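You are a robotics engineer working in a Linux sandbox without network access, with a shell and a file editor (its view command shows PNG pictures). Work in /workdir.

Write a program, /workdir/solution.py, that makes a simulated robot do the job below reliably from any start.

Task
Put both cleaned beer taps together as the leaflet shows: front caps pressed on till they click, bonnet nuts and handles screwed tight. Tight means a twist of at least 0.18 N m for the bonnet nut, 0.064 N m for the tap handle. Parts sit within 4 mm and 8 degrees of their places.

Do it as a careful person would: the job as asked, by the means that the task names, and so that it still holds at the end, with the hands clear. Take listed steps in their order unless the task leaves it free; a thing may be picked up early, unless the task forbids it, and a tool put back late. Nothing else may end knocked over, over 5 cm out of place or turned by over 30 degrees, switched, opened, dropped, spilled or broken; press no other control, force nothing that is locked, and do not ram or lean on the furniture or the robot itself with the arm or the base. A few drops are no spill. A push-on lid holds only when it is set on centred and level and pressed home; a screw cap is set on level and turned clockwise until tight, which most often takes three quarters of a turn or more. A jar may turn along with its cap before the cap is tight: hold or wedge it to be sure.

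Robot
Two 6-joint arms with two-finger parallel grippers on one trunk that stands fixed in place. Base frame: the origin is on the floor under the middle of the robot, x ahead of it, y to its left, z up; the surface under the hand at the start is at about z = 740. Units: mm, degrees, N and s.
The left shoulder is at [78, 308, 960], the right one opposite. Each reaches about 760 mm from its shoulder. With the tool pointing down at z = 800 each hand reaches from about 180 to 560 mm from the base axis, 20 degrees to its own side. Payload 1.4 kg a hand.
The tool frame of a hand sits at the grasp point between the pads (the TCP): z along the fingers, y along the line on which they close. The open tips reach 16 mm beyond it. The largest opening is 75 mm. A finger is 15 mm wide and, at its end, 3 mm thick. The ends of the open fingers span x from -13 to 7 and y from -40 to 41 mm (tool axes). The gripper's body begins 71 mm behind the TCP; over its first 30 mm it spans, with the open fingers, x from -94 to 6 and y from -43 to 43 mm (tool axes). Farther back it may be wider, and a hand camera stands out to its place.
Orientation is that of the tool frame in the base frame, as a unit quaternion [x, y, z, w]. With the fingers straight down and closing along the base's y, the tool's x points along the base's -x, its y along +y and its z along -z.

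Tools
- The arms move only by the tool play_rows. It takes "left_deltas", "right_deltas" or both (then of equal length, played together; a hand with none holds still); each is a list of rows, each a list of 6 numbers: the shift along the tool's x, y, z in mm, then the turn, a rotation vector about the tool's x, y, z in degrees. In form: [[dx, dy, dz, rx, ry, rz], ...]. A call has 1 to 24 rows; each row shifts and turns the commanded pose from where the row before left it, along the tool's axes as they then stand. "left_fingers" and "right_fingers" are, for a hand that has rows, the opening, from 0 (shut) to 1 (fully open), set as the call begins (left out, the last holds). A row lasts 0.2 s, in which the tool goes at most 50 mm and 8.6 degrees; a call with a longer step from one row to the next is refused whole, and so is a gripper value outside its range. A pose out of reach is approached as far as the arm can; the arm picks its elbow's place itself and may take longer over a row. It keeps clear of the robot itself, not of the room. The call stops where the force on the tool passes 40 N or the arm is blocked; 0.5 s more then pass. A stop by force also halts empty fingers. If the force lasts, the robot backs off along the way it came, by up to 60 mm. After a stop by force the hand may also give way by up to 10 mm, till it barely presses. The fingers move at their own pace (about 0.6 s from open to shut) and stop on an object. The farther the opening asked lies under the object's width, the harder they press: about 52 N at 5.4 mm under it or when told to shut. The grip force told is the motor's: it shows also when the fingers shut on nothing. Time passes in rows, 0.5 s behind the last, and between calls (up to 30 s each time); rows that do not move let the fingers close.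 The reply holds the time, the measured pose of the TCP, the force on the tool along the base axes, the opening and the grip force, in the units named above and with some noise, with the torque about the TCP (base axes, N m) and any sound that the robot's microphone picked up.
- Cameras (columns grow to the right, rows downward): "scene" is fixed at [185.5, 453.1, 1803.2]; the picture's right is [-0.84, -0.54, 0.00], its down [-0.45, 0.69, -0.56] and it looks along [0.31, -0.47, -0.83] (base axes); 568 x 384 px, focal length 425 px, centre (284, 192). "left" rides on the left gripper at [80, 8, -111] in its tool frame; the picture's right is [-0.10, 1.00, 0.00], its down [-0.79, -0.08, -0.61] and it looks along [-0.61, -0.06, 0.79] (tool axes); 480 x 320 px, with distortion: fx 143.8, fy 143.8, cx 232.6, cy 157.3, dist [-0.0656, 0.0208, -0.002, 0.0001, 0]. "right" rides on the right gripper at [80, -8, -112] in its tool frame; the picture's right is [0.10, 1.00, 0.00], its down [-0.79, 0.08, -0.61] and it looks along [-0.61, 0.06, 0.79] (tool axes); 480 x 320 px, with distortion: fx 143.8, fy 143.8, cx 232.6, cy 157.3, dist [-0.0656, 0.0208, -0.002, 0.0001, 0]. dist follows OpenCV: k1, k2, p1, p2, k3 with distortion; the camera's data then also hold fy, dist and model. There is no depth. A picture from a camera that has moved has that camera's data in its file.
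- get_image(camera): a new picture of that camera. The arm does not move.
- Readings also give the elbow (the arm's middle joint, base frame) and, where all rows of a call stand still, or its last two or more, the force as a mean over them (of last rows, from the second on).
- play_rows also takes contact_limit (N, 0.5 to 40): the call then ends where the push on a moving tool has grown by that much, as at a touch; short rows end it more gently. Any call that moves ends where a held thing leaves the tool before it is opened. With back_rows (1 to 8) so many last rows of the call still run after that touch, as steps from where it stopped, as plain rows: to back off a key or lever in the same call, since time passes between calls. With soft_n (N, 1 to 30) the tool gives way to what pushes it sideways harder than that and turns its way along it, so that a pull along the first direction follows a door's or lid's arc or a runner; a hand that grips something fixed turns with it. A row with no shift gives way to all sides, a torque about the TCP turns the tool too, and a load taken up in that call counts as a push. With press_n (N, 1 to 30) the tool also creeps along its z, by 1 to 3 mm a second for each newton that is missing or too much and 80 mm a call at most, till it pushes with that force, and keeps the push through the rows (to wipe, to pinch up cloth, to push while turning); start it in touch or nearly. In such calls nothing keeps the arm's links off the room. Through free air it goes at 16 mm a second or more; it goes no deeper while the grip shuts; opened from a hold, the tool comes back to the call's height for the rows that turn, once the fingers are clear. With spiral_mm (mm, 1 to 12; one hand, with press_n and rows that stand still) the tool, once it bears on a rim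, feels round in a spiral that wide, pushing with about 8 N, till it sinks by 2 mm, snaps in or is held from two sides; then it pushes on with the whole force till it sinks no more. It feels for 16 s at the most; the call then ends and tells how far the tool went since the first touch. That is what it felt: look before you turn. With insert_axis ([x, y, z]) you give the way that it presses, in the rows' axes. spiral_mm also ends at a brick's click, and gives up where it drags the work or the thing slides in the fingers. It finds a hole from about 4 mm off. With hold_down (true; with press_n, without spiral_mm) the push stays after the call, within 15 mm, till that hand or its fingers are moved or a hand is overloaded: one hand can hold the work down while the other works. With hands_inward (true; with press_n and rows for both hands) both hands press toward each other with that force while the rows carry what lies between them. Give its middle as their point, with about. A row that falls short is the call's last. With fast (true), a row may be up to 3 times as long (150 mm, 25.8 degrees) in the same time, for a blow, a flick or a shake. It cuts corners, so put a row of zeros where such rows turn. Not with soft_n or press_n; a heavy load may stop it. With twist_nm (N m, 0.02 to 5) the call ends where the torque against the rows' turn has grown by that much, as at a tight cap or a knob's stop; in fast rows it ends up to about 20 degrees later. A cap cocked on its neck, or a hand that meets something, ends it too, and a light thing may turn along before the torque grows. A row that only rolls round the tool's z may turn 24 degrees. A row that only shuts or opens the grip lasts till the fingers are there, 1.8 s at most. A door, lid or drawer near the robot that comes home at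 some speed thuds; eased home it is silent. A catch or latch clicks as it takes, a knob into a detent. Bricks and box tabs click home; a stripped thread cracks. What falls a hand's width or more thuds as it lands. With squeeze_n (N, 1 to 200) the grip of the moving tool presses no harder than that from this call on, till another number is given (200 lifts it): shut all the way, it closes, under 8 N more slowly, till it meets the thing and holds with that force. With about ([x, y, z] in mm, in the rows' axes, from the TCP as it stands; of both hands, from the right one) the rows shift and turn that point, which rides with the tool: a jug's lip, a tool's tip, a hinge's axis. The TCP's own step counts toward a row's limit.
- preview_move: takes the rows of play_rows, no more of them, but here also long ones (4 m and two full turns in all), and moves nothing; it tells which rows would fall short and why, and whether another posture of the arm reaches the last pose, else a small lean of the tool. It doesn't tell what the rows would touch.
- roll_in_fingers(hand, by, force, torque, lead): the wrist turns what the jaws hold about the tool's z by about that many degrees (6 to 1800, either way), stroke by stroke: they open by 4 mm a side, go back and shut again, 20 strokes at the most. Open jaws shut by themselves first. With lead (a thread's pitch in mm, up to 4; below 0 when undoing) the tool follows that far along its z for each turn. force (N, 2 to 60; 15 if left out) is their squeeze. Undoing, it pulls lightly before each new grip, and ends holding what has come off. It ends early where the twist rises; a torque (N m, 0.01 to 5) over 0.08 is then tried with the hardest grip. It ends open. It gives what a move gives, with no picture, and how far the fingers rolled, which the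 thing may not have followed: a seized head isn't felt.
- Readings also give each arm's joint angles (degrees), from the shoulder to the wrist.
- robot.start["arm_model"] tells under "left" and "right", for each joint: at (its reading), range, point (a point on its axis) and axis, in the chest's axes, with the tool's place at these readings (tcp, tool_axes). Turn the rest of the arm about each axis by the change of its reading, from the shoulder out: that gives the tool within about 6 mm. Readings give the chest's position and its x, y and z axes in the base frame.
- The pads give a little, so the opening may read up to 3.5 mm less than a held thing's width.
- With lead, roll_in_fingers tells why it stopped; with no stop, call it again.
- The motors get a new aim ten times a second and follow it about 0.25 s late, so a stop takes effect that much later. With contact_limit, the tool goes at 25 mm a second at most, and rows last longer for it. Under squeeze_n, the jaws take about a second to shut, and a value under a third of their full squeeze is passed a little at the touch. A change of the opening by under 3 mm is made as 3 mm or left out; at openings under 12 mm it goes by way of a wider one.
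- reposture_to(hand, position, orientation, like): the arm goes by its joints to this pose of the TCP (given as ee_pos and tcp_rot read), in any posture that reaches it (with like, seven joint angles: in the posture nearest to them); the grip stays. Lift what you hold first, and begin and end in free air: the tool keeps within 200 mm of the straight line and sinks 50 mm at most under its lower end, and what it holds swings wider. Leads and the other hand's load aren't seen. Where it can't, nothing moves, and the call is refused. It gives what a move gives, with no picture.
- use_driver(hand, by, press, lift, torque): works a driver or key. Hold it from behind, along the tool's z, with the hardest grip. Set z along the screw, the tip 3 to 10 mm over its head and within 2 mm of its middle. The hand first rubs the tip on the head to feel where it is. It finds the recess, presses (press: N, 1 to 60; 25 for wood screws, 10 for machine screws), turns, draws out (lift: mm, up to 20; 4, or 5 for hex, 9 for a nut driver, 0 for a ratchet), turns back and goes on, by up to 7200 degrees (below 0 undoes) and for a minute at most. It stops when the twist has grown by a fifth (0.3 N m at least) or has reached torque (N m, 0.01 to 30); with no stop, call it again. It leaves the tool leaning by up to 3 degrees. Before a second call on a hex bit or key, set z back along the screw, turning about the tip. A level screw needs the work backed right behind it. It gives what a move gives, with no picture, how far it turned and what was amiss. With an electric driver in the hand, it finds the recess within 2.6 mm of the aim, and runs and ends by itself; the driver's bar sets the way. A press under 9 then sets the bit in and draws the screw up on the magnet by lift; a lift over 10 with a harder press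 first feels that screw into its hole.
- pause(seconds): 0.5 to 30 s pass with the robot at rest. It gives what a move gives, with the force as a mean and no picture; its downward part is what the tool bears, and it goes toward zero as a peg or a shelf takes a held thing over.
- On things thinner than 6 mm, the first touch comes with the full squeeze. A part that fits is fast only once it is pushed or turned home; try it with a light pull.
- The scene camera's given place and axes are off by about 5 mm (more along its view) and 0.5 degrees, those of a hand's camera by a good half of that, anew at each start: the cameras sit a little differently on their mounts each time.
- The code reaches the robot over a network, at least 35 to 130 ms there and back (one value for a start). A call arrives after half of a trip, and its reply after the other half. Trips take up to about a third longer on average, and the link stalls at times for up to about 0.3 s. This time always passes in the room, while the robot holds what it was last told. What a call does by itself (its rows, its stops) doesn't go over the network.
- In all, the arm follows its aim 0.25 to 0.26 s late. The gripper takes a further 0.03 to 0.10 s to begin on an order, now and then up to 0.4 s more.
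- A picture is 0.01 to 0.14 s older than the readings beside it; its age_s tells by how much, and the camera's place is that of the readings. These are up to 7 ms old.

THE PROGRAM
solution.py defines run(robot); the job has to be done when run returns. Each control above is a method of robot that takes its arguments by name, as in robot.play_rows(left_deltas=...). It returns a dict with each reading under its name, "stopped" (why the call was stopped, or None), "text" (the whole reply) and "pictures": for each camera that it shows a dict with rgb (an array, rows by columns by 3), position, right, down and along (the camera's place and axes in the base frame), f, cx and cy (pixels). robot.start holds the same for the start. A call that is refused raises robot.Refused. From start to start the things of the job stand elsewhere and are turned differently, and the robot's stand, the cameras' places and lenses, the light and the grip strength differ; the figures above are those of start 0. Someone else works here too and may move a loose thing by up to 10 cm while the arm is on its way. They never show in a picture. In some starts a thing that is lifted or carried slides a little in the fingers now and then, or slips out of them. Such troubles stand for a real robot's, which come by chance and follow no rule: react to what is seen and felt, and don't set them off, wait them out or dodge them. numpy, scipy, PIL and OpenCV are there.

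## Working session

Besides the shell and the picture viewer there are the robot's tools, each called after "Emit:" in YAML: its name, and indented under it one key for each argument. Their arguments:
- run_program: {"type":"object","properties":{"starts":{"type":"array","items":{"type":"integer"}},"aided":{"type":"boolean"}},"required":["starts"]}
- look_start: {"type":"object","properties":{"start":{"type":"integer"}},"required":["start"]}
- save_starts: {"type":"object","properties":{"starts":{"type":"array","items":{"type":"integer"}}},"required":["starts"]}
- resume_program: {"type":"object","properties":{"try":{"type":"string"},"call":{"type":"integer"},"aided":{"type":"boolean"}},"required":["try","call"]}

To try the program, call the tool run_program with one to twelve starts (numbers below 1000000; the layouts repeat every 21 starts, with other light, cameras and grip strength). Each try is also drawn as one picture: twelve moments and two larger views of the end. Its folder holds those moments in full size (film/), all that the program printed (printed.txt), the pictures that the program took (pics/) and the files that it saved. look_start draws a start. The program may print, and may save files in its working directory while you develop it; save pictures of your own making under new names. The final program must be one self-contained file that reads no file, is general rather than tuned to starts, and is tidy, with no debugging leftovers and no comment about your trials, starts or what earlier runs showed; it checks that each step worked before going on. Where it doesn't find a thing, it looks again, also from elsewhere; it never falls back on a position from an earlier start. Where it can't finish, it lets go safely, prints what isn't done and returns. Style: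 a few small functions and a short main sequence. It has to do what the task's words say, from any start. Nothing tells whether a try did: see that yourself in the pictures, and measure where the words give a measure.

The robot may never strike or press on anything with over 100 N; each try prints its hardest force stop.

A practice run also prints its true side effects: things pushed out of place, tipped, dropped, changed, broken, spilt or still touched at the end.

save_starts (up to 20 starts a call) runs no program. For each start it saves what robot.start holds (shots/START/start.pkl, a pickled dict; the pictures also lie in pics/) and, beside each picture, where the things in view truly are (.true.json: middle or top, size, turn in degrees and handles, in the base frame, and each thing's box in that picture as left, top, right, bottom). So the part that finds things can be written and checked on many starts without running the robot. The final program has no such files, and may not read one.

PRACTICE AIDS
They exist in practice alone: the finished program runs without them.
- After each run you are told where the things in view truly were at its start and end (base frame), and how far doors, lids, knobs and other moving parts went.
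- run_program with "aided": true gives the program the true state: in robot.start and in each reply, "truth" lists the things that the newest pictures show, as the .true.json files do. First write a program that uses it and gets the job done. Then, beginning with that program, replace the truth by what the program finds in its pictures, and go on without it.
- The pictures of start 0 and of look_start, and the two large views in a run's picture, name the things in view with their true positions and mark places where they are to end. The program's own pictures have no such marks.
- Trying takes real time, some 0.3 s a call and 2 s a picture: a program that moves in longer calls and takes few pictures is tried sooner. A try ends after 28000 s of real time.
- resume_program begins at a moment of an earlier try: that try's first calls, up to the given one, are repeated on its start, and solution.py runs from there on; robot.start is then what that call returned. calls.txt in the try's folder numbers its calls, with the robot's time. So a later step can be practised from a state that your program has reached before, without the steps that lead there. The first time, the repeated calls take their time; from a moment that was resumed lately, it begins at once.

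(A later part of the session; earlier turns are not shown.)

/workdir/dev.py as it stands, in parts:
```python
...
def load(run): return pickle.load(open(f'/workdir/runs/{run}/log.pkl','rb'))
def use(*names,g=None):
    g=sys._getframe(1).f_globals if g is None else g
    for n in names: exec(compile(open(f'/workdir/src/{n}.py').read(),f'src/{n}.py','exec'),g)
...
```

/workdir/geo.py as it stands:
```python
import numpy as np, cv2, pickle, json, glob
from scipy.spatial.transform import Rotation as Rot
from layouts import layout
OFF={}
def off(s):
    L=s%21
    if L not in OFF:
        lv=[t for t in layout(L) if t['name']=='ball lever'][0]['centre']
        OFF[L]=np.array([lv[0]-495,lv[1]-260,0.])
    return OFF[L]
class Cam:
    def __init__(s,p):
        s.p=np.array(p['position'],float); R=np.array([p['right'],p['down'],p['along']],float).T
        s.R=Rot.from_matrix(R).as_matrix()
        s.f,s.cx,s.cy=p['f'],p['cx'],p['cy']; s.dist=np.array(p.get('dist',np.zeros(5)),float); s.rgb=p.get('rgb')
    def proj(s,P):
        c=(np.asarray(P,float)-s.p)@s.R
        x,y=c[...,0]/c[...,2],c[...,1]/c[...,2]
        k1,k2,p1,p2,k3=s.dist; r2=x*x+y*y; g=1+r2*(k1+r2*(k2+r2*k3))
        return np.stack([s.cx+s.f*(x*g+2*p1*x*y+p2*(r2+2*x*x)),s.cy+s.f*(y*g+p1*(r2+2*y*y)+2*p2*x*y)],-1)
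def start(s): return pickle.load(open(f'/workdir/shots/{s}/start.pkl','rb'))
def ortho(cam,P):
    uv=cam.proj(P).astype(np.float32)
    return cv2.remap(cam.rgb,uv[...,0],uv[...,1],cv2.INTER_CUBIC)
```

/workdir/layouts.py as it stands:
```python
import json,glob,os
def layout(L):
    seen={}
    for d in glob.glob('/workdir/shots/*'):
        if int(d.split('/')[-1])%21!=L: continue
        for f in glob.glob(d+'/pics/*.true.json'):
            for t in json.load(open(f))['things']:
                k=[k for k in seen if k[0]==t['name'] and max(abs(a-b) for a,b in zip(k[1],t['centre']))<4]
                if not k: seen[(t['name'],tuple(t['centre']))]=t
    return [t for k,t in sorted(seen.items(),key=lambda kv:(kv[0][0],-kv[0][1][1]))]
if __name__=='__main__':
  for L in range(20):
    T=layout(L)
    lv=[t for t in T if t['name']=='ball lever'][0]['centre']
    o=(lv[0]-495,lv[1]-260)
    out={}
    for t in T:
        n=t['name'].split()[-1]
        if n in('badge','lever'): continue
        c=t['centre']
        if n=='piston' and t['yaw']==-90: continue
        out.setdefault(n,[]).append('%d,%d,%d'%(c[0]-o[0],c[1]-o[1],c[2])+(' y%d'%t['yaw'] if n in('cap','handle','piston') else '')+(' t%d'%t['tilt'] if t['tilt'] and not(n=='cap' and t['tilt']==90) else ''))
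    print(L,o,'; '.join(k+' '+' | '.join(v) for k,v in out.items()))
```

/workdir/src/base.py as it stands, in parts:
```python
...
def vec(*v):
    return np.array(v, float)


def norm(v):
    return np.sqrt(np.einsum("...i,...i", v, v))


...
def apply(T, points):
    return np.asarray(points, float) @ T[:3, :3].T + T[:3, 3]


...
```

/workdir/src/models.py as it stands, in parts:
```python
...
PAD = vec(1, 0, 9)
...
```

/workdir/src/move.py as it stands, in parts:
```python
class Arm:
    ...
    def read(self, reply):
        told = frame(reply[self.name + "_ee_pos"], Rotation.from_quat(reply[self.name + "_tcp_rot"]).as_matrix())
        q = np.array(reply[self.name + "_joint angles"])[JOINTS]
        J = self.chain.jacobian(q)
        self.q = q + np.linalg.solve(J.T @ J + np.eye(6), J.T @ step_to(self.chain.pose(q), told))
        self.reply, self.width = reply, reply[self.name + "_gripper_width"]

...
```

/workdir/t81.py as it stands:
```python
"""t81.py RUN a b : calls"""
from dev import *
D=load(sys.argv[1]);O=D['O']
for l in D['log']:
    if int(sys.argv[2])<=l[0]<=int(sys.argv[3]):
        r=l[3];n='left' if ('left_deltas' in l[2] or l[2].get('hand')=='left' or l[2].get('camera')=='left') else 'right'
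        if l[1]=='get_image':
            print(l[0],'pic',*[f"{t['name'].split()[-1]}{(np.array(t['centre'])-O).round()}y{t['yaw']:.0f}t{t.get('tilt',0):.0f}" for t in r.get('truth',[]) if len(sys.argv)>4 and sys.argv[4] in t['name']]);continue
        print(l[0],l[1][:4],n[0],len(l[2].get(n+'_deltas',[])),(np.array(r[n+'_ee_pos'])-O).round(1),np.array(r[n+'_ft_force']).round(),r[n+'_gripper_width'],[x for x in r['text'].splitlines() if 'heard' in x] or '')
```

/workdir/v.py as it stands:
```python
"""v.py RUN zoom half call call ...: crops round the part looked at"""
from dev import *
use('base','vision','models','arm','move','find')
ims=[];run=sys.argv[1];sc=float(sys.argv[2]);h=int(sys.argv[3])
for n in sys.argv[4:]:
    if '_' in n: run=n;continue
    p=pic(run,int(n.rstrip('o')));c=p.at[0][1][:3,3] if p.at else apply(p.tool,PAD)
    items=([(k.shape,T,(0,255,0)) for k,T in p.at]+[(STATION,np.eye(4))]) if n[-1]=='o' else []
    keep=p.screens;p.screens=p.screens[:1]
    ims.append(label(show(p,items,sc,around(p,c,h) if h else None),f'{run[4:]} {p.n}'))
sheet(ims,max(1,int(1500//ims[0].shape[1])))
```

```bash
cd /workdir; grep -n "front cap" -A14 runs/034_start193/dev.txt | sed -n 1,50p | cut -c1-150
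```

```text
31:89 186s #2 put_on left front cap
32:96 197s   inspect front cap sure [-122.6 299.8 28.1] [-1.00 0.00 0.01] 0.49 T[-123 300 28]y-90t90
33-96 197s   plan 4.3 left w26.5 y1p40r1
34-107 211s   grasp 25.8 [-124.2 299.1 28.7]
35-109 213s   picked [-122.5 299.6 28.6] T[-119 301 59]y-90t90 Gerr [0.4 0.0 -0.1 -0.0 -0.1 -0.0]
36-120 224s   aim [-0.9 -0.8 -0.2 0.1 -0.2 -0.0] 0.53 [-43.4 57.2 102.0] T[-46 56 102]y-90t85 y0p36r0
37-122 235s   in [1.5 0.7 -0.5]
38:130 248s TROUBLE the front cap does not click 0.52 [-0.1 -0.2 -0.2]
39-132 249s    out from [-29.7 59.2 99.6]
40-145 261s   aim [-0.5 -0.1 -0.2 0.1 0.5 0.5] 0.48 [-42.9 57.8 102.1] T[-45 57 102]y-89t86 y1p36r0
41-147 272s    out from [-35.7 58.9 99.6]
42-157 282s   aim [-1.1 -0.0 0.6 -0.3 0.4 -0.1] 0.45 [-43.6 58.0 104.3] T[-45 58 104]y-90t86 y-0p36r-0
43-159 293s   in [1.4 0.6 -1.0]
44:167 305s TROUBLE the front cap does not click 0.45 [-0.1 -0.2 -0.3]
45-169 307s    out from [-29.9 59.2 99.0]
46-180 317s   aim [-1.2 0.3 0.8 -0.3 0.3 0.4] 0.47 [-43.6 58.2 103.0] T[-45 58 103]y-89t86 y-0p36r-0
47-182 328s   in [1.4 -0.4 -0.6]
48:190 340s TROUBLE the front cap does not click 0.47 [-0.0 -0.3 -0.1]
49-192 342s    out from [-29.6 59.0 99.4]
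50-201 350s   aim [-0.9 0.1 0.0 0.2 0.6 -0.2] 0.51 [-43.3 58.1 102.3] T[-45 57 102]y-90t86 y0p35r0
51-203 361s   in [1.5 0.1 -0.5]
52-208 369s    ! play_rows stopped in row 5 (left hand): the force on the tool passed its limit at 40 N (the readings are from after the stop); the co
53-209 370s    ! reposture_to None stops so far: 1, the hardest at 40 N
54-209 370s TROUBLE stopped in row 5 (left hand): the force on the tool passed its limit at 40 N (the readings are from after the stop); the commanded
55-210 370s    ! reposture_to None stops so far: 1, the hardest at 40 N
56-211 371s    ! play_rows None stops so far: 1, the hardest at 40 N
57-211 371s    out from [-30.1 58.3 99.4]
58-212 373s    ! play_rows None stops so far: 1, the hardest at 40 N
59-213 374s    ! reposture_to None stops so far: 1, the hardest at 40 N
60-214 375s    ! play_rows None stops so far: 1, the hardest at 40 N
61-216 376s    ! reposture_to None stops so far: 1, the hardest at 40 N
62-217 378s    ! play_rows None stops so far: 1, the hardest at 40 N
--
87:242 423s TROUBLE the front cap does not click 0.50 [-0.0 -0.3 -0.0]
88-243 424s    ! reposture_to None stops so far: 1, the hardest at 40 N
89-244 425s    ! play_rows None stops so far: 1, the hardest at 40 N
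90-244 425s    out from [-29.7 59.3 99.2]
91-245 426s    ! play_rows None stops so far: 1, the hardest at 40 N
92-246 427s    ! reposture_to None stops so far: 1, the hardest at 40 N
93-247 429s    ! play_rows None stops so far: 1, the hardest at 40 N
94-249 430s    ! reposture_to None stops so far: 1, the hardest at 40 N
95-250 431s    ! play_rows None stops so far: 1, the hardest at 40 N
96-252 433s    ! play_rows None stops so far: 1, the hardest at 40 N
97-253 434s    ! play_rows None stops so far: 1, the hardest at 40 N
98-254 435s    ! play_rows None stops so far: 1, the hardest at 40 N
99-255 437s    ! play_rows None stops so far: 1, the hardest at 40 N
100-256 438s    ! play_rows None stops so far: 1, the hardest at 40 N
101-257 439s    ! play_rows None stops so far: 1, the hardest at 40 N
--
825:894 1415s #12 put_on right front cap
```

```bash
cd /workdir; grep "pushed\|not at its stop" runs/030_*/dev.txt runs/034_*/dev.txt | sed 's/runs.//; s/.dev.txt//' | awk '{print $1,$3,$4,$5,$6}' | tr '\n' ';' | cut -c1-3500; echo; diff old/src7/job.py src/job.py | grep -n "^[<>]" | cut -c1-170 | sed -n 1,200p | grep -i -A3 -B3 "piston\|push_home" | head -40
```

```text
030_start106:95 pushed T[-4 58 99]y-90t0;030_start106:764 pushed T[-4 -58 99]y-91t0;030_start108:376 pushed T[-4 58 99]y-89t0;030_start108:944 TROUBLE the piston is;030_start108:957 pushed T[-4 -58 99]y-90t0;030_start109:94 pushed T[-4 58 99]y-89t0;030_start109:705 pushed T[-4 -58 99]y-91t0;030_start111:143 pushed T[-4 58 99]y-91t0;030_start111:1082 pushed T[-4 -58 99]y-90t0;030_start112:262 pushed T[-4 58 99]y-90t0;030_start112:935 TROUBLE the piston is;030_start112:948 pushed T[-4 -58 99]y-89t0;030_start113:98 pushed T[-4 58 99]y-90t0;030_start113:752 pushed T[-4 -58 99]y-91t0;030_start114:610 pushed T[-4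 58 99]y-90t0;030_start116:77 TROUBLE the piston is;030_start116:89 pushed T[-4 58 99]y-91t0;030_start116:645 pushed T[-4 -58 99]y-90t0;030_start117:125 pushed T[-4 58 99]y-91t0;030_start117:826 pushed T[-4 -58 99]y-91t0;030_start120:152 pushed T[-4 58 99]y-89t0;030_start120:746 pushed T[-4 -58 99]y-91t0;030_start123:98 pushed T[-4 58 99]y-90t0;030_start123:697 pushed T[-4 -58 99]y-90t0;030_start124:133 pushed T[-4 58 99]y-89t0;030_start124:689 pushed T[-4 -58 99]y-91t0;034_start152:78 TROUBLE the piston is;034_start152:93 pushed T[-130 -240 27]y-90t0;034_start152:648 pushed T[-4 -58 99]y-91t0;034_start154:80 TROUBLE the piston is;034_start154:93 pushed T[-4 58 99]y-91t0;034_start157:86 pushed T[-4 57 99]y-90t0;034_start157:855 TROUBLE the piston is;034_start157:869 pushed T[-4 -58 99]y-89t0;034_start159:84 pushed T[-4 58 99]y-91t0;034_start159:695 TROUBLE the piston is;034_start159:707 pushed T[-4 -58 99]y-91t0;034_start161:140 pushed T[-4 57 99]y-90t0;034_start161:756 pushed T[-4 -58 99]y-90t0;034_start164:287 TROUBLE the piston is;034_start164:300 pushed T[-4 58 99]y-90t0;034_start164:924 pushed T[-4 -58 99]y-91t0;034_start168:90 pushed T[-4 58 99]y-90t0;034_start168:780 TROUBLE the piston is;034_start168:794 pushed T[-4 -58 99]y-90t0;034_start169:73 pushed T[-4 58 99]y-91t0;034_start169:699 pushed T[-4 -58 99]y-90t0;034_start170:98 pushed T[-4 57 99]y-90t0;034_start170:664 pushed T[-4 -58 99]y-90t0;034_start171:258 pushed T[-4 58 99]y-89t0;034_start171:874 pushed T[-4 -58 99]y-91t0;034_start172:95 pushed T[-4 58 99]y-90t0;034_start172:755 pushed T[-4 -58 99]y-90t0;034_start193:89 pushed T[-4 58 99]y-90t0;034_start193:894 pushed T[-4 -58 99]y-91t0;

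8:<             bench.forget(part)
10:>         found = track(pictures, kind, plan.pose, np.eye(3) * 1.5, 1.5)
11:>         last = track(pictures[-1:], kind, found.pose, np.eye(3) * .5, .5)
12:>         if last.seen > 25 and last.support < (.25 if kind is PISTON else .41) - .05 * part.misses or abs(found.step[2]) > 3 + part.misses:
14:<     part.sure = False
16:<     part.in_hand = part.gripped = inv(arm.pose) @ part.pose
17:<     part.in_hand[1, 3], part.misses, arm.held = 0, 0, part
```

```bash
cd /workdir; cat > t83.py <<'E'
from dev import *
use('base','vision','models')
for d in sorted(sum([glob.glob(f'runs/{a}_*') for a in sys.argv[1:]],[])):
    run=d[5:];D=load(run);O=D['O'];L=open(d+'/dev.txt').read().splitlines();log={l[0]:l for l in D['log']};cur='';last=None
    for i,l in enumerate(L):
        w=l.split()
        if w[2].startswith('#'): cur=l
        if 'front cap' in cur and w[2]=='in' and last!=cur:
            last=cur;n=int(w[0]);nm='left' if 'left_deltas' in log[n][2] else 'right';o=[]
            for k in range(n+1,n+10):
                c=log[k]
                if c[1]!='play_rows' or len(c[2].get(nm+'_deltas',[]))!=5: break
                if 'snap' in c[3]['text']: o=k-n;break
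            k=max(k for k in log if k<n and 'pic' in log[k][3]);r=log[k][3];T=r['pic'][2]
            t=min([t for t in r['truth'] if t['name']=='front cap'],key=lambda t:norm(t['centre']-O-T[:3,3]));c=t['centre']-O
            e=[P for a,P,at in r['pic'][5] if at][0]
            print(run[:3],run[9:],nm[0],o or 'X','corner',(apply(T,vec(-3.5,0,16))-c).round(1),'pad',(apply(T,PAD)-c).round(1),f'p{np.degrees(np.arccos(-T[2,2])):.0f}',log[n][3][nm+'_gripper_width'],log[n][3][nm+'_finger_force'])
E
python3 t83.py 030 034 | sort -k4,4 | cut -c1-130
```

```text
030 106 r 3 corner [ 4.5  0.6 -3.1] pad [-3.   0.7  0.6] p31 25.9 50.0
030 111 l 3 corner [ 5.7  0.5 -2.2] pad [-2.2  0.5  0.3] p40 25.5 57.3
030 111 r 3 corner [ 7.7  1.  -0.9] pad [-0.3  1.   1.5] p40 25.6 57.2
030 114 l 3 corner [ 5.2  0.5 -1.3] pad [-2.7  0.5  1.2] p40 25.9 60.1
030 117 r 3 corner [ 5.4  0.2 -3.9] pad [-1.8  0.2  0.3] p27 25.6 51.0
030 124 r 3 corner [ 7.5  0.7 -2.1] pad [-0.3  0.6  0.9] p37 25.8 56.8
034 161 r 3 corner [ 6.9 -0.1 -2.9] pad [-0.9 -0.1  0.1] p36 25.9 51.6
034 164 l 3 corner [ 5.7  0.6 -1.4] pad [-2.3  1.   0.9] p42 25.8 53.1
034 170 r 3 corner [ 6.9 -0.4 -3.4] pad [-0.5 -0.4  0.3] p31 25.8 56.1
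034 172 l 3 corner [ 5.9  0.  -2.2] pad [-1.8  0.   0.9] p36 25.8 56.9
034 193 l 3 corner [ 4.5  1.4 -1.6] pad [-3.4  1.4  0.8] p40 25.8 56.9
030 106 l 4 corner [ 6.1  0.3 -2.5] pad [-1.4  0.3  1.2] p31 25.9 49.9
030 108 l 4 corner [ 5.1  0.8 -1.5] pad [-2.7  0.9  1.6] p35 25.8 50.5
030 108 r 4 corner [ 3.8  1.  -1.2] pad [-4.1  0.9  1.5] p39 25.8 49.8
030 109 l 4 corner [ 5.3  0.3 -2.5] pad [-2.4  0.3  0.6] p35 25.4 56.8
030 112 r 4 corner [ 5.7  0.4 -1.2] pad [-2.3  0.3  1.1] p41 25.5 57.1
030 113 l 4 corner [ 5.6  0.5 -0.9] pad [-2.4  0.4  1.6] p40 25.9 53.9
030 116 r 4 corner [5.1 0.1 2. ] pad [-2.9  0.2  4.4] p41 25.5 51.7
030 117 l 4 corner [ 3.4  0.4 -1.3] pad [-4.3  0.5  1.8] p36 25.4 50.8
030 120 r 4 corner [ 5.3 -0.  -1.6] pad [-2.7  0.1  0.9] p40 25.8 51.7
030 123 r 4 corner [ 4.3  0.5 -2.8] pad [-3.2  0.6  0.9] p31 25.9 51.8
030 124 l 4 corner [ 4.4  0.9 -1.6] pad [-3.6  1.   0.8] p41 25.8 57.0
034 152 r 4 corner [ 6.1  0.7 -0.9] pad [-2.   0.8  1.3] p42 25.8 50.2
034 157 l 4 corner [ 5.8  0.2 -2.2] pad [-2.1  0.3  0.4] p40 25.9 52.2
034 157 r 4 corner [ 4.  -0.1 -1.6] pad [-4.  -0.1  0.8] p41 25.9 52.0
034 159 r 4 corner [ 4.6 -0.1 -2.1] pad [-2.9 -0.   1.6] p30 25.5 51.3
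034 161 l 4 corner [ 6.1  0.3 -0.8] pad [-1.9  0.3  1.6] p41 25.9 51.9
034 164 r 4 corner [ 5.9  0.5 -0.2] pad [-2.1  0.5  2.1] p41 25.8 53.2
034 168 l 4 corner [ 4.8  0.4 -1.2] pad [-3.1  0.5  1.3] p40 25.5 52.1
034 168 r 4 corner [ 4.7  0.1 -1.2] pad [-3.2  0.1  1.2] p40 25.8 51.5
034 169 l 4 corner [ 6.3  0.4 -2.2] pad [-1.2  0.4  1.5] p31 25.8 49.6
034 170 l 4 corner [ 5.4  0.1 -1. ] pad [-2.7  0.1  1. ] p44 25.8 56.2
034 171 l 4 corner [ 5.3  0.5 -0.9] pad [-2.6  0.6  1.5] p40 25.7 50.0
034 171 r 4 corner [ 6.2  1.2 -1.1] pad [-1.6  1.2  1.8] p36 25.7 49.7
034 172 l 4 corner [ 5.4  0.2 -1.1] pad [-2.8  0.3  0.3] p48 25.5 56.8
030 109 r 5 corner [ 5.3  0.1 -1.8] pad [-2.7 -0.   0.5] p41 25.8 56.0
030 112 l 5 corner [ 6.1  0.6 -0.8] pad [-2.   0.6  1.3] p43 25.8 56.8
030 116 l 5 corner [ 4.8  1.1 -0.5] pad [-3.2  1.   2. ] p40 25.8 52.0
030 123 r 5 corner [ 6.9  0.6 -3.4] pad [-0.5 -0.1  0.4] p31 25.4 52.5
034 152 l 5 corner [ 7.9  0.8 -1.1] pad [0.4 0.8 2.5] p31 25.6 49.7
030 113 r 6 corner [ 5.   0.3 -1.7] pad [-2.8  0.4  1.3] p36 25.2 53.7
030 120 l 6 corner [ 5.8  0.4 -0.9] pad [-2.1  0.4  1.8] p38 25.6 52.5
034 154 l X corner [ 8.2  0.6 -1.5] pad [0.2 0.7 0.8] p41 25.5 56.7
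034 159 l X corner [9.  1.  2.8] pad [1.1 1.  5.4] p39 24.9 51.6
034 169 r X corner [ 7.   0.3 -2.4] pad [-0.4  0.3  1.2] p31 25.5 50.5
034 193 l X corner [ 8.9  1.5 -2.6] pad [1.1 1.5 0.4] p36 25.8 56.9
```

```bash
cd /workdir; for r in 159 152 168 170 164; do echo == $r; grep -v "stops so far" runs/034_start$r/dev.txt | awk '/DROP|held thing left/{f=1} f' | grep -n "" | awk -F: '{print}' | grep -v "twist\|strokes\|check \|aim \| in \|picked\|grasp" | tail -32 | head -16 | cut -d: -f2- | cut -c1-230; done
```

```text
== 159
1069 1658s    out from [4.5 -61.0 138.2]
1073 1668s    OFF [1.7 0.3 -3.3] tilt 12 0.50
1076 1671s    OFF [2.2 0.5 -4.2] tilt 14 0.56
1086 1683s    OFF [2.7 0.7 -6.6] tilt 21 0.58
1096 1694s    OFF [2.4 0.5 -6.6] tilt 22 0.58
1107 1715s    out from [4.1 -53.2 141.4]
1110 1720s    OFF [3.9 0.3 -9.7] tilt 34 0.44
1113 1723s    OFF [4.5 0.3 -10.5] tilt 35 0.50
1115 1734s    out from [0.1 -55.7 136.5]
1118 1738s    SLID [-3.1 -0.0 -1.4 -0.1 -0.0 0.3] [-2.5 -58.9 172.7] T[-6 -70 173]y-148t41
1118 1738s    OFF [5.6 0.5 -10.2] tilt 40 0.42
1121 1742s    OFF [5.7 0.3 -10.9] tilt 39 0.51
1125 1746s    OFF [5.8 0.8 -10.7] tilt 40 0.53
1140 1785s TROUBLE the ball lever does not sit at its place 0.21 [-0.0 0.1 -1.8]
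1175 1852s survey handle[12 -240 58]0.72 badge[12 -340 48]0.65 badge[13 260 47]0.60 nut[-69 -349 21]0.61 washer[-75 -124 6]0.64 collar[-226 -132 6]0.59 lever[-33 -4 6]0.43
1175 1852s   inspect ball lever sure [-32.7 -3.9 6.5] [-0.22 0.97 -0.05] 0.43 T[-35 -2 7]y-173t95
== 152
711 1135s DROP right ball lever [-68.2 -181.6 128.2]
713 1138s TROUBLE injected 0.58 [-0.0 0.5 0.3]
748 1197s survey handle[12 -240 58]0.73 badge[12 260 48]0.65 badge[12 -340 49]0.65 nut[-55 -288 22]0.58 collar[-227 -308 6]0.57 washer[23 -426 6]0.67 lever[159 -232 13]0.47
748 1197s   inspect ball lever sure [159.3 -232.5 13.4] [0.07 1.00 -0.05] 0.47 T[-67 -180 10]y-141t79
748 1197s   plan inf None
748 1197s TROUBLE no way to take the ball lever 0.16 [0.1 -1.2 -0.4]
750 1224s   inspect ball lever sure [159.3 -232.5 13.4] [0.07 1.00 -0.05] 0.47 T[-67 -180 10]y-141t79
750 1224s   plan inf None
750 1224s TROUBLE no way to take the ball lever 0.16 [0.1 -1.2 -0.4]
752 1229s   inspect ball lever sure [159.3 -232.5 13.4] [0.07 1.00 -0.05] 0.47 T[-67 -180 10]y-141t79
752 1229s   plan inf None
752 1229s TROUBLE no way to take the ball lever 0.16 [0.1 -1.2 -0.4]
754 1235s   inspect ball lever sure [159.3 -232.5 13.4] [0.07 1.00 -0.05] 0.47 T[-67 -180 10]y-141t79
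754 1235s   plan inf None
754 1235s TROUBLE no way to take the ball lever 0.16 [0.1 -1.2 -0.4]
756 1240s   inspect ball lever sure [159.3 -232.5 13.4] [0.07 1.00 -0.05] 0.47 T[-67 -180 10]y-141t79
== 168
721 1215s   plan 36.6 left w11 y11p34r2F
761 1289s #11 g right piston
780 1328s TROUBLE the piston is not at its stop 0.68 [0.8 -0.9 -0.5]
794 1346s   pushed T[-4 -58 99]y-90t0
794 1346s #12 put_on right front cap
801 1358s   inspect front cap sure [-76.9 -295.3 24.5] [-0.96 -0.28 -0.01] 0.57 T[-77 -295 23]y-74t90
801 1358s   plan 3.9 right w26.5 y16p45r-0
846 1420s    ! play_rows None heard: snap
853 1428s #13 put_on right ball lever
854 1429s   inspect ball lever sure [106.2 -537.6 6.8] [-0.21 -0.97 0.11] 0.48 T[-98 325 17]y-85t95
854 1429s   plan inf None
854 1429s TROUBLE no way to take the ball lever 0.49 [-0.0 0.3 0.3]
856 1434s   inspect ball lever sure [106.2 -537.6 6.8] [-0.21 -0.97 0.11] 0.48 T[-98 325 17]y-85t95
856 1434s   plan inf None
856 1434s TROUBLE no way to take the ball lever 0.49 [-0.0 0.3 0.3]
858 1440s   inspect ball lever sure [106.2 -537.6 6.8] [-0.21 -0.97 0.11] 0.48 T[-98 325 17]y-85t95
== 170
729 1177s DROP right ball lever [-69.2 -181.2 130.4]
730 1178s    ! play_rows None heard: thud
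731 1180s TROUBLE injected 0.63 [-0.2 0.1 0.1]
766 1244s survey handle[12 -240 58]0.72 badge[12 -340 49]0.67 badge[12 260 48]0.61 nut[-68 -314 22]0.60 washer[-7 -487 7]0.64 collar[107 -439 7]0.62 lever[-68 -187 9]0.47
772 1269s   inspect ball lever sure [-68.7 -186.6 11.5] [-0.16 -0.96 0.25] 0.53 T[-69 -188 11]y-167t76
772 1269s   plan 11.2 right w8 y8p24r23F
794 1302s    OFF [-0.1 1.0 2.9] tilt 2 0.56
802 1311s    OFF [-1.0 0.2 2.9] tilt 3 0.57
811 1322s    OFF [-0.5 0.1 3.0] tilt 3 0.60
853 1399s survey handle[12 -240 58]0.76 badge[12 260 48]0.62 badge[12 -340 48]0.63 nut[-69 -314 23]0.57 washer[-7 -488 6]0.70 collar[107 -440 6]0.58 lever[172 -301 10]0.45
853 1399s   inspect ball lever sure [171.9 -300.5 10.3] [0.10 0.99 0.12] 0.45 T[2 -60 138]y1t10
853 1399s   plan inf None
853 1399s TROUBLE no way to take the ball lever 0.28 [-0.6 -0.4 0.2]
855 1425s   inspect ball lever sure [171.9 -300.5 10.3] [0.10 0.99 0.12] 0.45 T[2 -60 138]y1t10
855 1425s   plan inf None
855 1425s TROUBLE no way to take the ball lever 0.28 [-0.6 -0.4 0.2]
== 164
1335 2159s   inspect brass collar sure [-113.1 -66.3 6.6] [0.02 0.01 1.00] 0.67 T[-114 -67 6]y-148t0
1335 2159s   plan 4.4 right w20 y9p44r-1
1365 2204s    out from [1.4 -57.7 154.7]
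1382 2231s #18 put_on right tap handle
1382 2231s   plan 3.8 right w20 y-10p45r-0
1410 2273s #19 screw right tap handle
1555 2493s #20 put_on left beer badge
1555 2493s   plan 8.1 left w49.6 y-10p63r-19
1575 2524s DROP left beer badge [7.6 176.2 158.4]
1576 2525s    ! play_rows None heard: thud
1577 2526s TROUBLE injected 0.56 [0.4 0.8 -0.1]
1613 2593s survey badge[12 -340 48]0.70 badge[9 171 21]0.56
1621 2633s   inspect beer badge sure [8.8 171.5 22.0] [-0.02 0.90 0.43] 0.48 T[8 172 22]y-90t64
1621 2633s   plan inf None
1621 2633s TROUBLE no way to take the beer badge 0.42 [0.1 -0.0 -0.1]
1629 2652s   inspect beer badge sure [8.9 171.6 21.7] [-0.02 0.91 0.42] 0.47 T[8 172 22]y-90t64
```

```bash
cd /workdir; export OMP_NUM_THREADS=1 OPENBLAS_NUM_THREADS=1; head -8 runs/034_start172/dev.txt | cut -c1-150;  head -6 runs/034_start193/dev.txt | cut -c1-150; grep -A40 "#14" runs/034_start172/dev.txt | cut -c1-150 | head -24; grep -A8 "#14" runs/034_start193/dev.txt | cut -c1-150; python3 t29.py 14 4 3 | cut -c1-220
```

```text
34 56s survey badge[12 260 48]0.63 piston[-130 360 29]0.58 piston[-129 -240 28]0.55 lever[-60 -240 47]0.59 badge[13 -340 48]0.65 lever[-61 359 47]0.46
34 56s cramped ball washer[137 27 6]
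34 56s   inspect ball washer sure [137.4 26.7 6.2] [-0.85 -0.52 -0.01] 0.51 Tbrass collar[139 28 6]y-4t0
34 56s TROUBLE no way to take the ball washer 0.12 [0.1 0.1 0.1]
36 88s cramped ball washer[137 27 6]
36 88s   inspect ball washer sure [137.4 26.7 6.2] [-0.85 -0.52 -0.01] 0.51 Tbrass collar[139 28 6]y-4t0
36 88s TROUBLE no way to take the ball washer 0.12 [0.1 0.1 0.1]
38 94s cramped ball washer[137 27 6]
34 53s survey badge[12 260 48]0.67 piston[-130 -239 28]0.59 piston[-130 360 29]0.61 lever[-60 -240 47]0.55 badge[15 -339 46]0.62 lever[-61 359 49]0.46
34 53s cramped brass collar[139 28 7]
34 53s   inspect brass collar sure [139.2 27.6 6.7] [-0.00 0.00 1.00] 0.56 T[139 28 6]y-4t0
34 53s TROUBLE no way to take the brass collar 0.28 [-0.2 0.6 -0.0]
36 85s cramped brass collar[139 28 7]
36 85s   inspect brass collar sure [139.2 27.6 6.7] [-0.00 0.00 1.00] 0.56 T[139 28 6]y-4t0
1157 1961s #14 put_on right ball washer
1166 1986s   inspect ball washer sure [66.3 -168.1 5.1] [0.01 -0.01 1.00] 0.68 T[66 -171 6]y29t0
1166 1986s   plan 6.8 right w16 y80p45r0
1168 1990s    ! play_rows stopped in row 6 (right hand): the held thing left the tool; the commanded pose is now the measured one stopped in row 6 (ri
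1169 1991s TROUBLE stopped in row 6 (right hand): the held thing left the tool; the commanded pose is now the measured one 0.47 [0.1 -0.2 0.3]
1174 2001s   inspect ball washer sure [66.3 -168.6 5.3] [0.01 -0.02 1.00] 0.64 T[66 -171 6]y29t0
1174 2001s   plan 7.6 right w16 y81p46r1
1207 2051s TROUBLE the fingers missed the part 0.67 [-0.0 0.1 0.1]
1214 2057s   inspect ball washer sure [66.3 -168.3 5.3] [0.00 -0.01 1.00] 0.66 T[66 -171 6]y29t0
1214 2057s   plan 9.1 right w16 y80p45r0
1247 2106s TROUBLE the fingers missed the part 0.69 [-0.1 0.0 0.0]
1254 2112s   inspect ball washer sure [66.3 -167.4 4.8] [0.01 -0.01 1.00] 0.69 T[66 -171 6]y29t0
1254 2112s   plan 9.1 right w16 y91p46r1
1287 2161s TROUBLE the fingers missed the part 0.71 [0.0 0.0 0.1]
1294 2168s   inspect ball washer sure [66.3 -168.0 5.1] [0.00 -0.01 1.00] 0.70 T[66 -171 6]y29t0
1294 2168s   plan 8.7 right w16 y90p45r0
1327 2217s TROUBLE the fingers missed the part 0.67 [-0.1 0.0 0.0]
1334 2224s   inspect ball washer sure [66.3 -168.1 5.1] [0.01 -0.01 1.00] 0.67 T[66 -171 6]y29t0
1334 2224s   plan 11.6 right w16 y91p46r1
1367 2273s TROUBLE the fingers missed the part 0.65 [-0.1 0.1 0.1]
1374 2280s   inspect ball washer sure [66.3 -168.1 5.1] [0.01 -0.02 1.00] 0.69 T[66 -171 6]y29t0
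1374 2280s   plan 8.2 right w16 y80p46r0
1407 2328s TROUBLE the fingers missed the part 0.71 [-0.1 0.0 0.0]
1411 2333s NOT DONE the fingers missed the part
1060 1692s #14 put_on right ball washer
1061 1694s    ! play_rows None stops so far: 2, the hardest at 40 N
1061 1694s   inspect ball washer sure [65.9 -171.5 6.3] [0.00 -0.01 1.00] 0.69 T[66 -171 6]y29t0
1061 1694s   plan 7.1 right w16 y80p45r0
1062 1695s    ! play_rows None stops so far: 2, the hardest at 40 N
1063 1700s    ! play_rows None stops so far: 2, the hardest at 40 N
1065 1702s    ! play_rows None stops so far: 2, the hardest at 40 N
1067 1704s    ! play_rows None stops so far: 2, the hardest at 40 N
1068 1705s    ! play_rows None stops so far: 2, the hardest at 40 N
L4 10s
  CRAMPED left brass collar [139 28 6] [0.0 0.0 1.0] | 30 l g17 w20 [0 0 100]y-70p50r0>y-40p50r0 to [-160 0][0.0 0.0 1.0]t0
  right front cap [-152 -332 20] [-0.0 0.0 -1.0] | 22 r g3 w26.5 y111p35r0F>y77p57r-20 to [-160 0][0.0 1.0 0.0]t0 | 5 l g3 w26.5 y-90p45r-0>y0p45r-0
L3 7s
  CRAMPED left ball washer [34 86 12] [0.0 0.0 1.0] | 52 r g35 w16 [-19 1 23]y-4p40r-20F>y-34p40r-20F to [-205 0][0.0 0.0 1.0]t0
```

```bash
cd /workdir; export OMP_NUM_THREADS=1 OPENBLAS_NUM_THREADS=1; sed -n '/#13/,/#14/p' runs/034_start172/dev.txt | cut -c1-150 | tail -14; python3 t81.py 034_start172 1150 1207 washer | cut -c1-110 | awk 'NR<22 || NR%2==0'; python3 v.py 034_start172 1.5 0 1166o 1179o 1190o 1200o
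```

```text
1099 1868s    OFF [0.3 1.2 -3.7] tilt 0 0.50
1102 1872s    OFF [0.9 0.5 -2.9] tilt 1 0.55
1112 1883s    OFF [0.5 0.9 -2.9] tilt 1 0.62
1121 1893s    OFF [1.4 0.7 -2.7] tilt -1 0.57
1129 1903s   aim [1.8 0.4 1.4 -0.3 -0.4 0.1] 0.57 [1.6 -57.4 143.9] T[0 -59 143]y58t1 y45p79r1
1132 1915s    out from [3.5 -56.2 137.4]
1135 1919s    OFF [0.1 0.1 -3.0] tilt 1 0.64
1138 1923s    OFF [0.7 0.1 -3.0] tilt 0 0.64
1140 1925s   aim [0.5 0.5 1.5 0.1 -0.2 0.1] 0.66 [0.4 -57.6 144.0] T[-1 -60 144]y73t0 y60p80r0
1142 1936s    out from [2.1 -55.7 136.1]
1151 1946s   aim [0.2 -0.3 -0.9 -0.6 -0.1 -0.5] 0.68 [0.2 -58.0 141.6] T[-1 -60 141]y89t1 y74p79r0
1153 1957s   in [-0.3 1.1 -0.0]
1157 1961s   check T[0 -58 130]y90t0 0.52 [0.1 -0.1 -0.5]
1157 1961s #14 put_on right ball washer
1150 play r 3 [ -3.5 -81.7 168.3] [-0. -0.  1.] 5.7 
1151 pic washer[  66. -171.    6.]y29t0
1152 play r 24 [ -3.6 -82.1 160.9] [-0.  1.  2.] 5.7 
1153 play r 23 [ -3.8 -81.2 156.2] [-1.  0.  0.] 5.7 
1154 repo r 0 [ -4.1 -80.7 156.4] [-0. -0. -1.] 5.7 
1155 play r 1 [ -3.7 -81.2 156.5] [-2. -0. -1.] 17.9 
1156 play r 9 [ -14.1 -117.9  163.6] [ 0.  1. -1.] 17.9 
1157 pic washer[  66. -171.    6.]y29t0
1158 play r 1 [ -14.3 -117.9  163.3] [-1. -0. -1.] 74.9 
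1159 play r 24 [ -14.3 -124.5  284.8] [-4. -0. -2.] 74.9 
1160 play r 24 [  61.  -146.7   54.3] [-0.  0.  2.] 74.9 
1161 play r 5 [  60.7 -145.    52.1] [-5.  0. -1.] 74.9 
1162 pic washer[  66. -171.    6.]y29t0
1163 play r 13 [  62.4 -138.7   91.4] [ 4. -1.  1.] 74.9 
1164 pic washer[  66. -171.    6.]y29t0
1165 play r 13 [  60.1 -144.6   52. ] [ 0.  0. -0.] 74.9 
1166 pic washer[  66. -171.    6.]y29t0
1167 play r 1 [  57.8 -145.1   51.9] [-1.  0.  1.] 28.5 
1168 play r 6 [  73.  -202.2   81. ] [ 0. -0.  0.] 27.0 
1169 repo r 0 [  73.  -202.1   81.1] [ 1.  0. -0.] 27.0 
1170 repo l 0 [-277.4  506.4  254.8] [1. 2. 2.] 74.9 
1171 repo r 0 [  73.  -202.    81.2] [ 2. -1. -0.] 27.0 
1173 play r 22 [  60.  -137.3   84.8] [-2.  0. -0.] 74.5 
1175 play r 1 [  58.4 -137.4   84.7] [-2.  0.  0.] 30.0 
1177 pic washer[  66. -171.    6.]y29t0
1179 play r 3 [  59.6 -143.3   82.1] [-7.  2.  4.] 30.4 
1181 play r 3 [  59.8 -143.6   81.8] [-6.  2.  6.] 30.8 
1183 play r 5 [  59.8 -143.6   81.8] [-8.  3.  6.] 30.8 
1185 play r 5 [  59.8 -143.5   81.8] [-9.  2.  5.] 31.2 
1187 pic washer[  66. -171.    6.]y29t0
1189 play r 11 [  59.8 -143.3   80. ] [-10.  -2.  14.] 31.2 
1191 play r 5 [  59.6 -143.2   80.7] [-12.   3.   6.] 30.8 
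1193 play r 5 [  59.6 -143.1   80.6] [-8.  1. 10.] 30.8 
1195 play r 5 [  59.5 -143.    80.6] [-5.  1.  8.] 30.8 
1197 play r 5 [  59.5 -143.    80.6] [-0.  0. 11.] 30.8 
1199 play r 4 [  59.6 -143.    79.9] [-9. -0. 10.] 30.8 
1201 play r 5 [  59.5 -142.8   79.9] [-9.  1. 10.] 30.8 
1203 play r 5 [  59.4 -143.1   79.6] [-4. -0.  9.] 30.8 
1205 play r 5 [  59.3 -143.1   79.4] [-7.  1.  9.] 30.8 
1207 play r 1 [  59.2 -143.    79.5] [-7.  0.  9.] 30.8 
```

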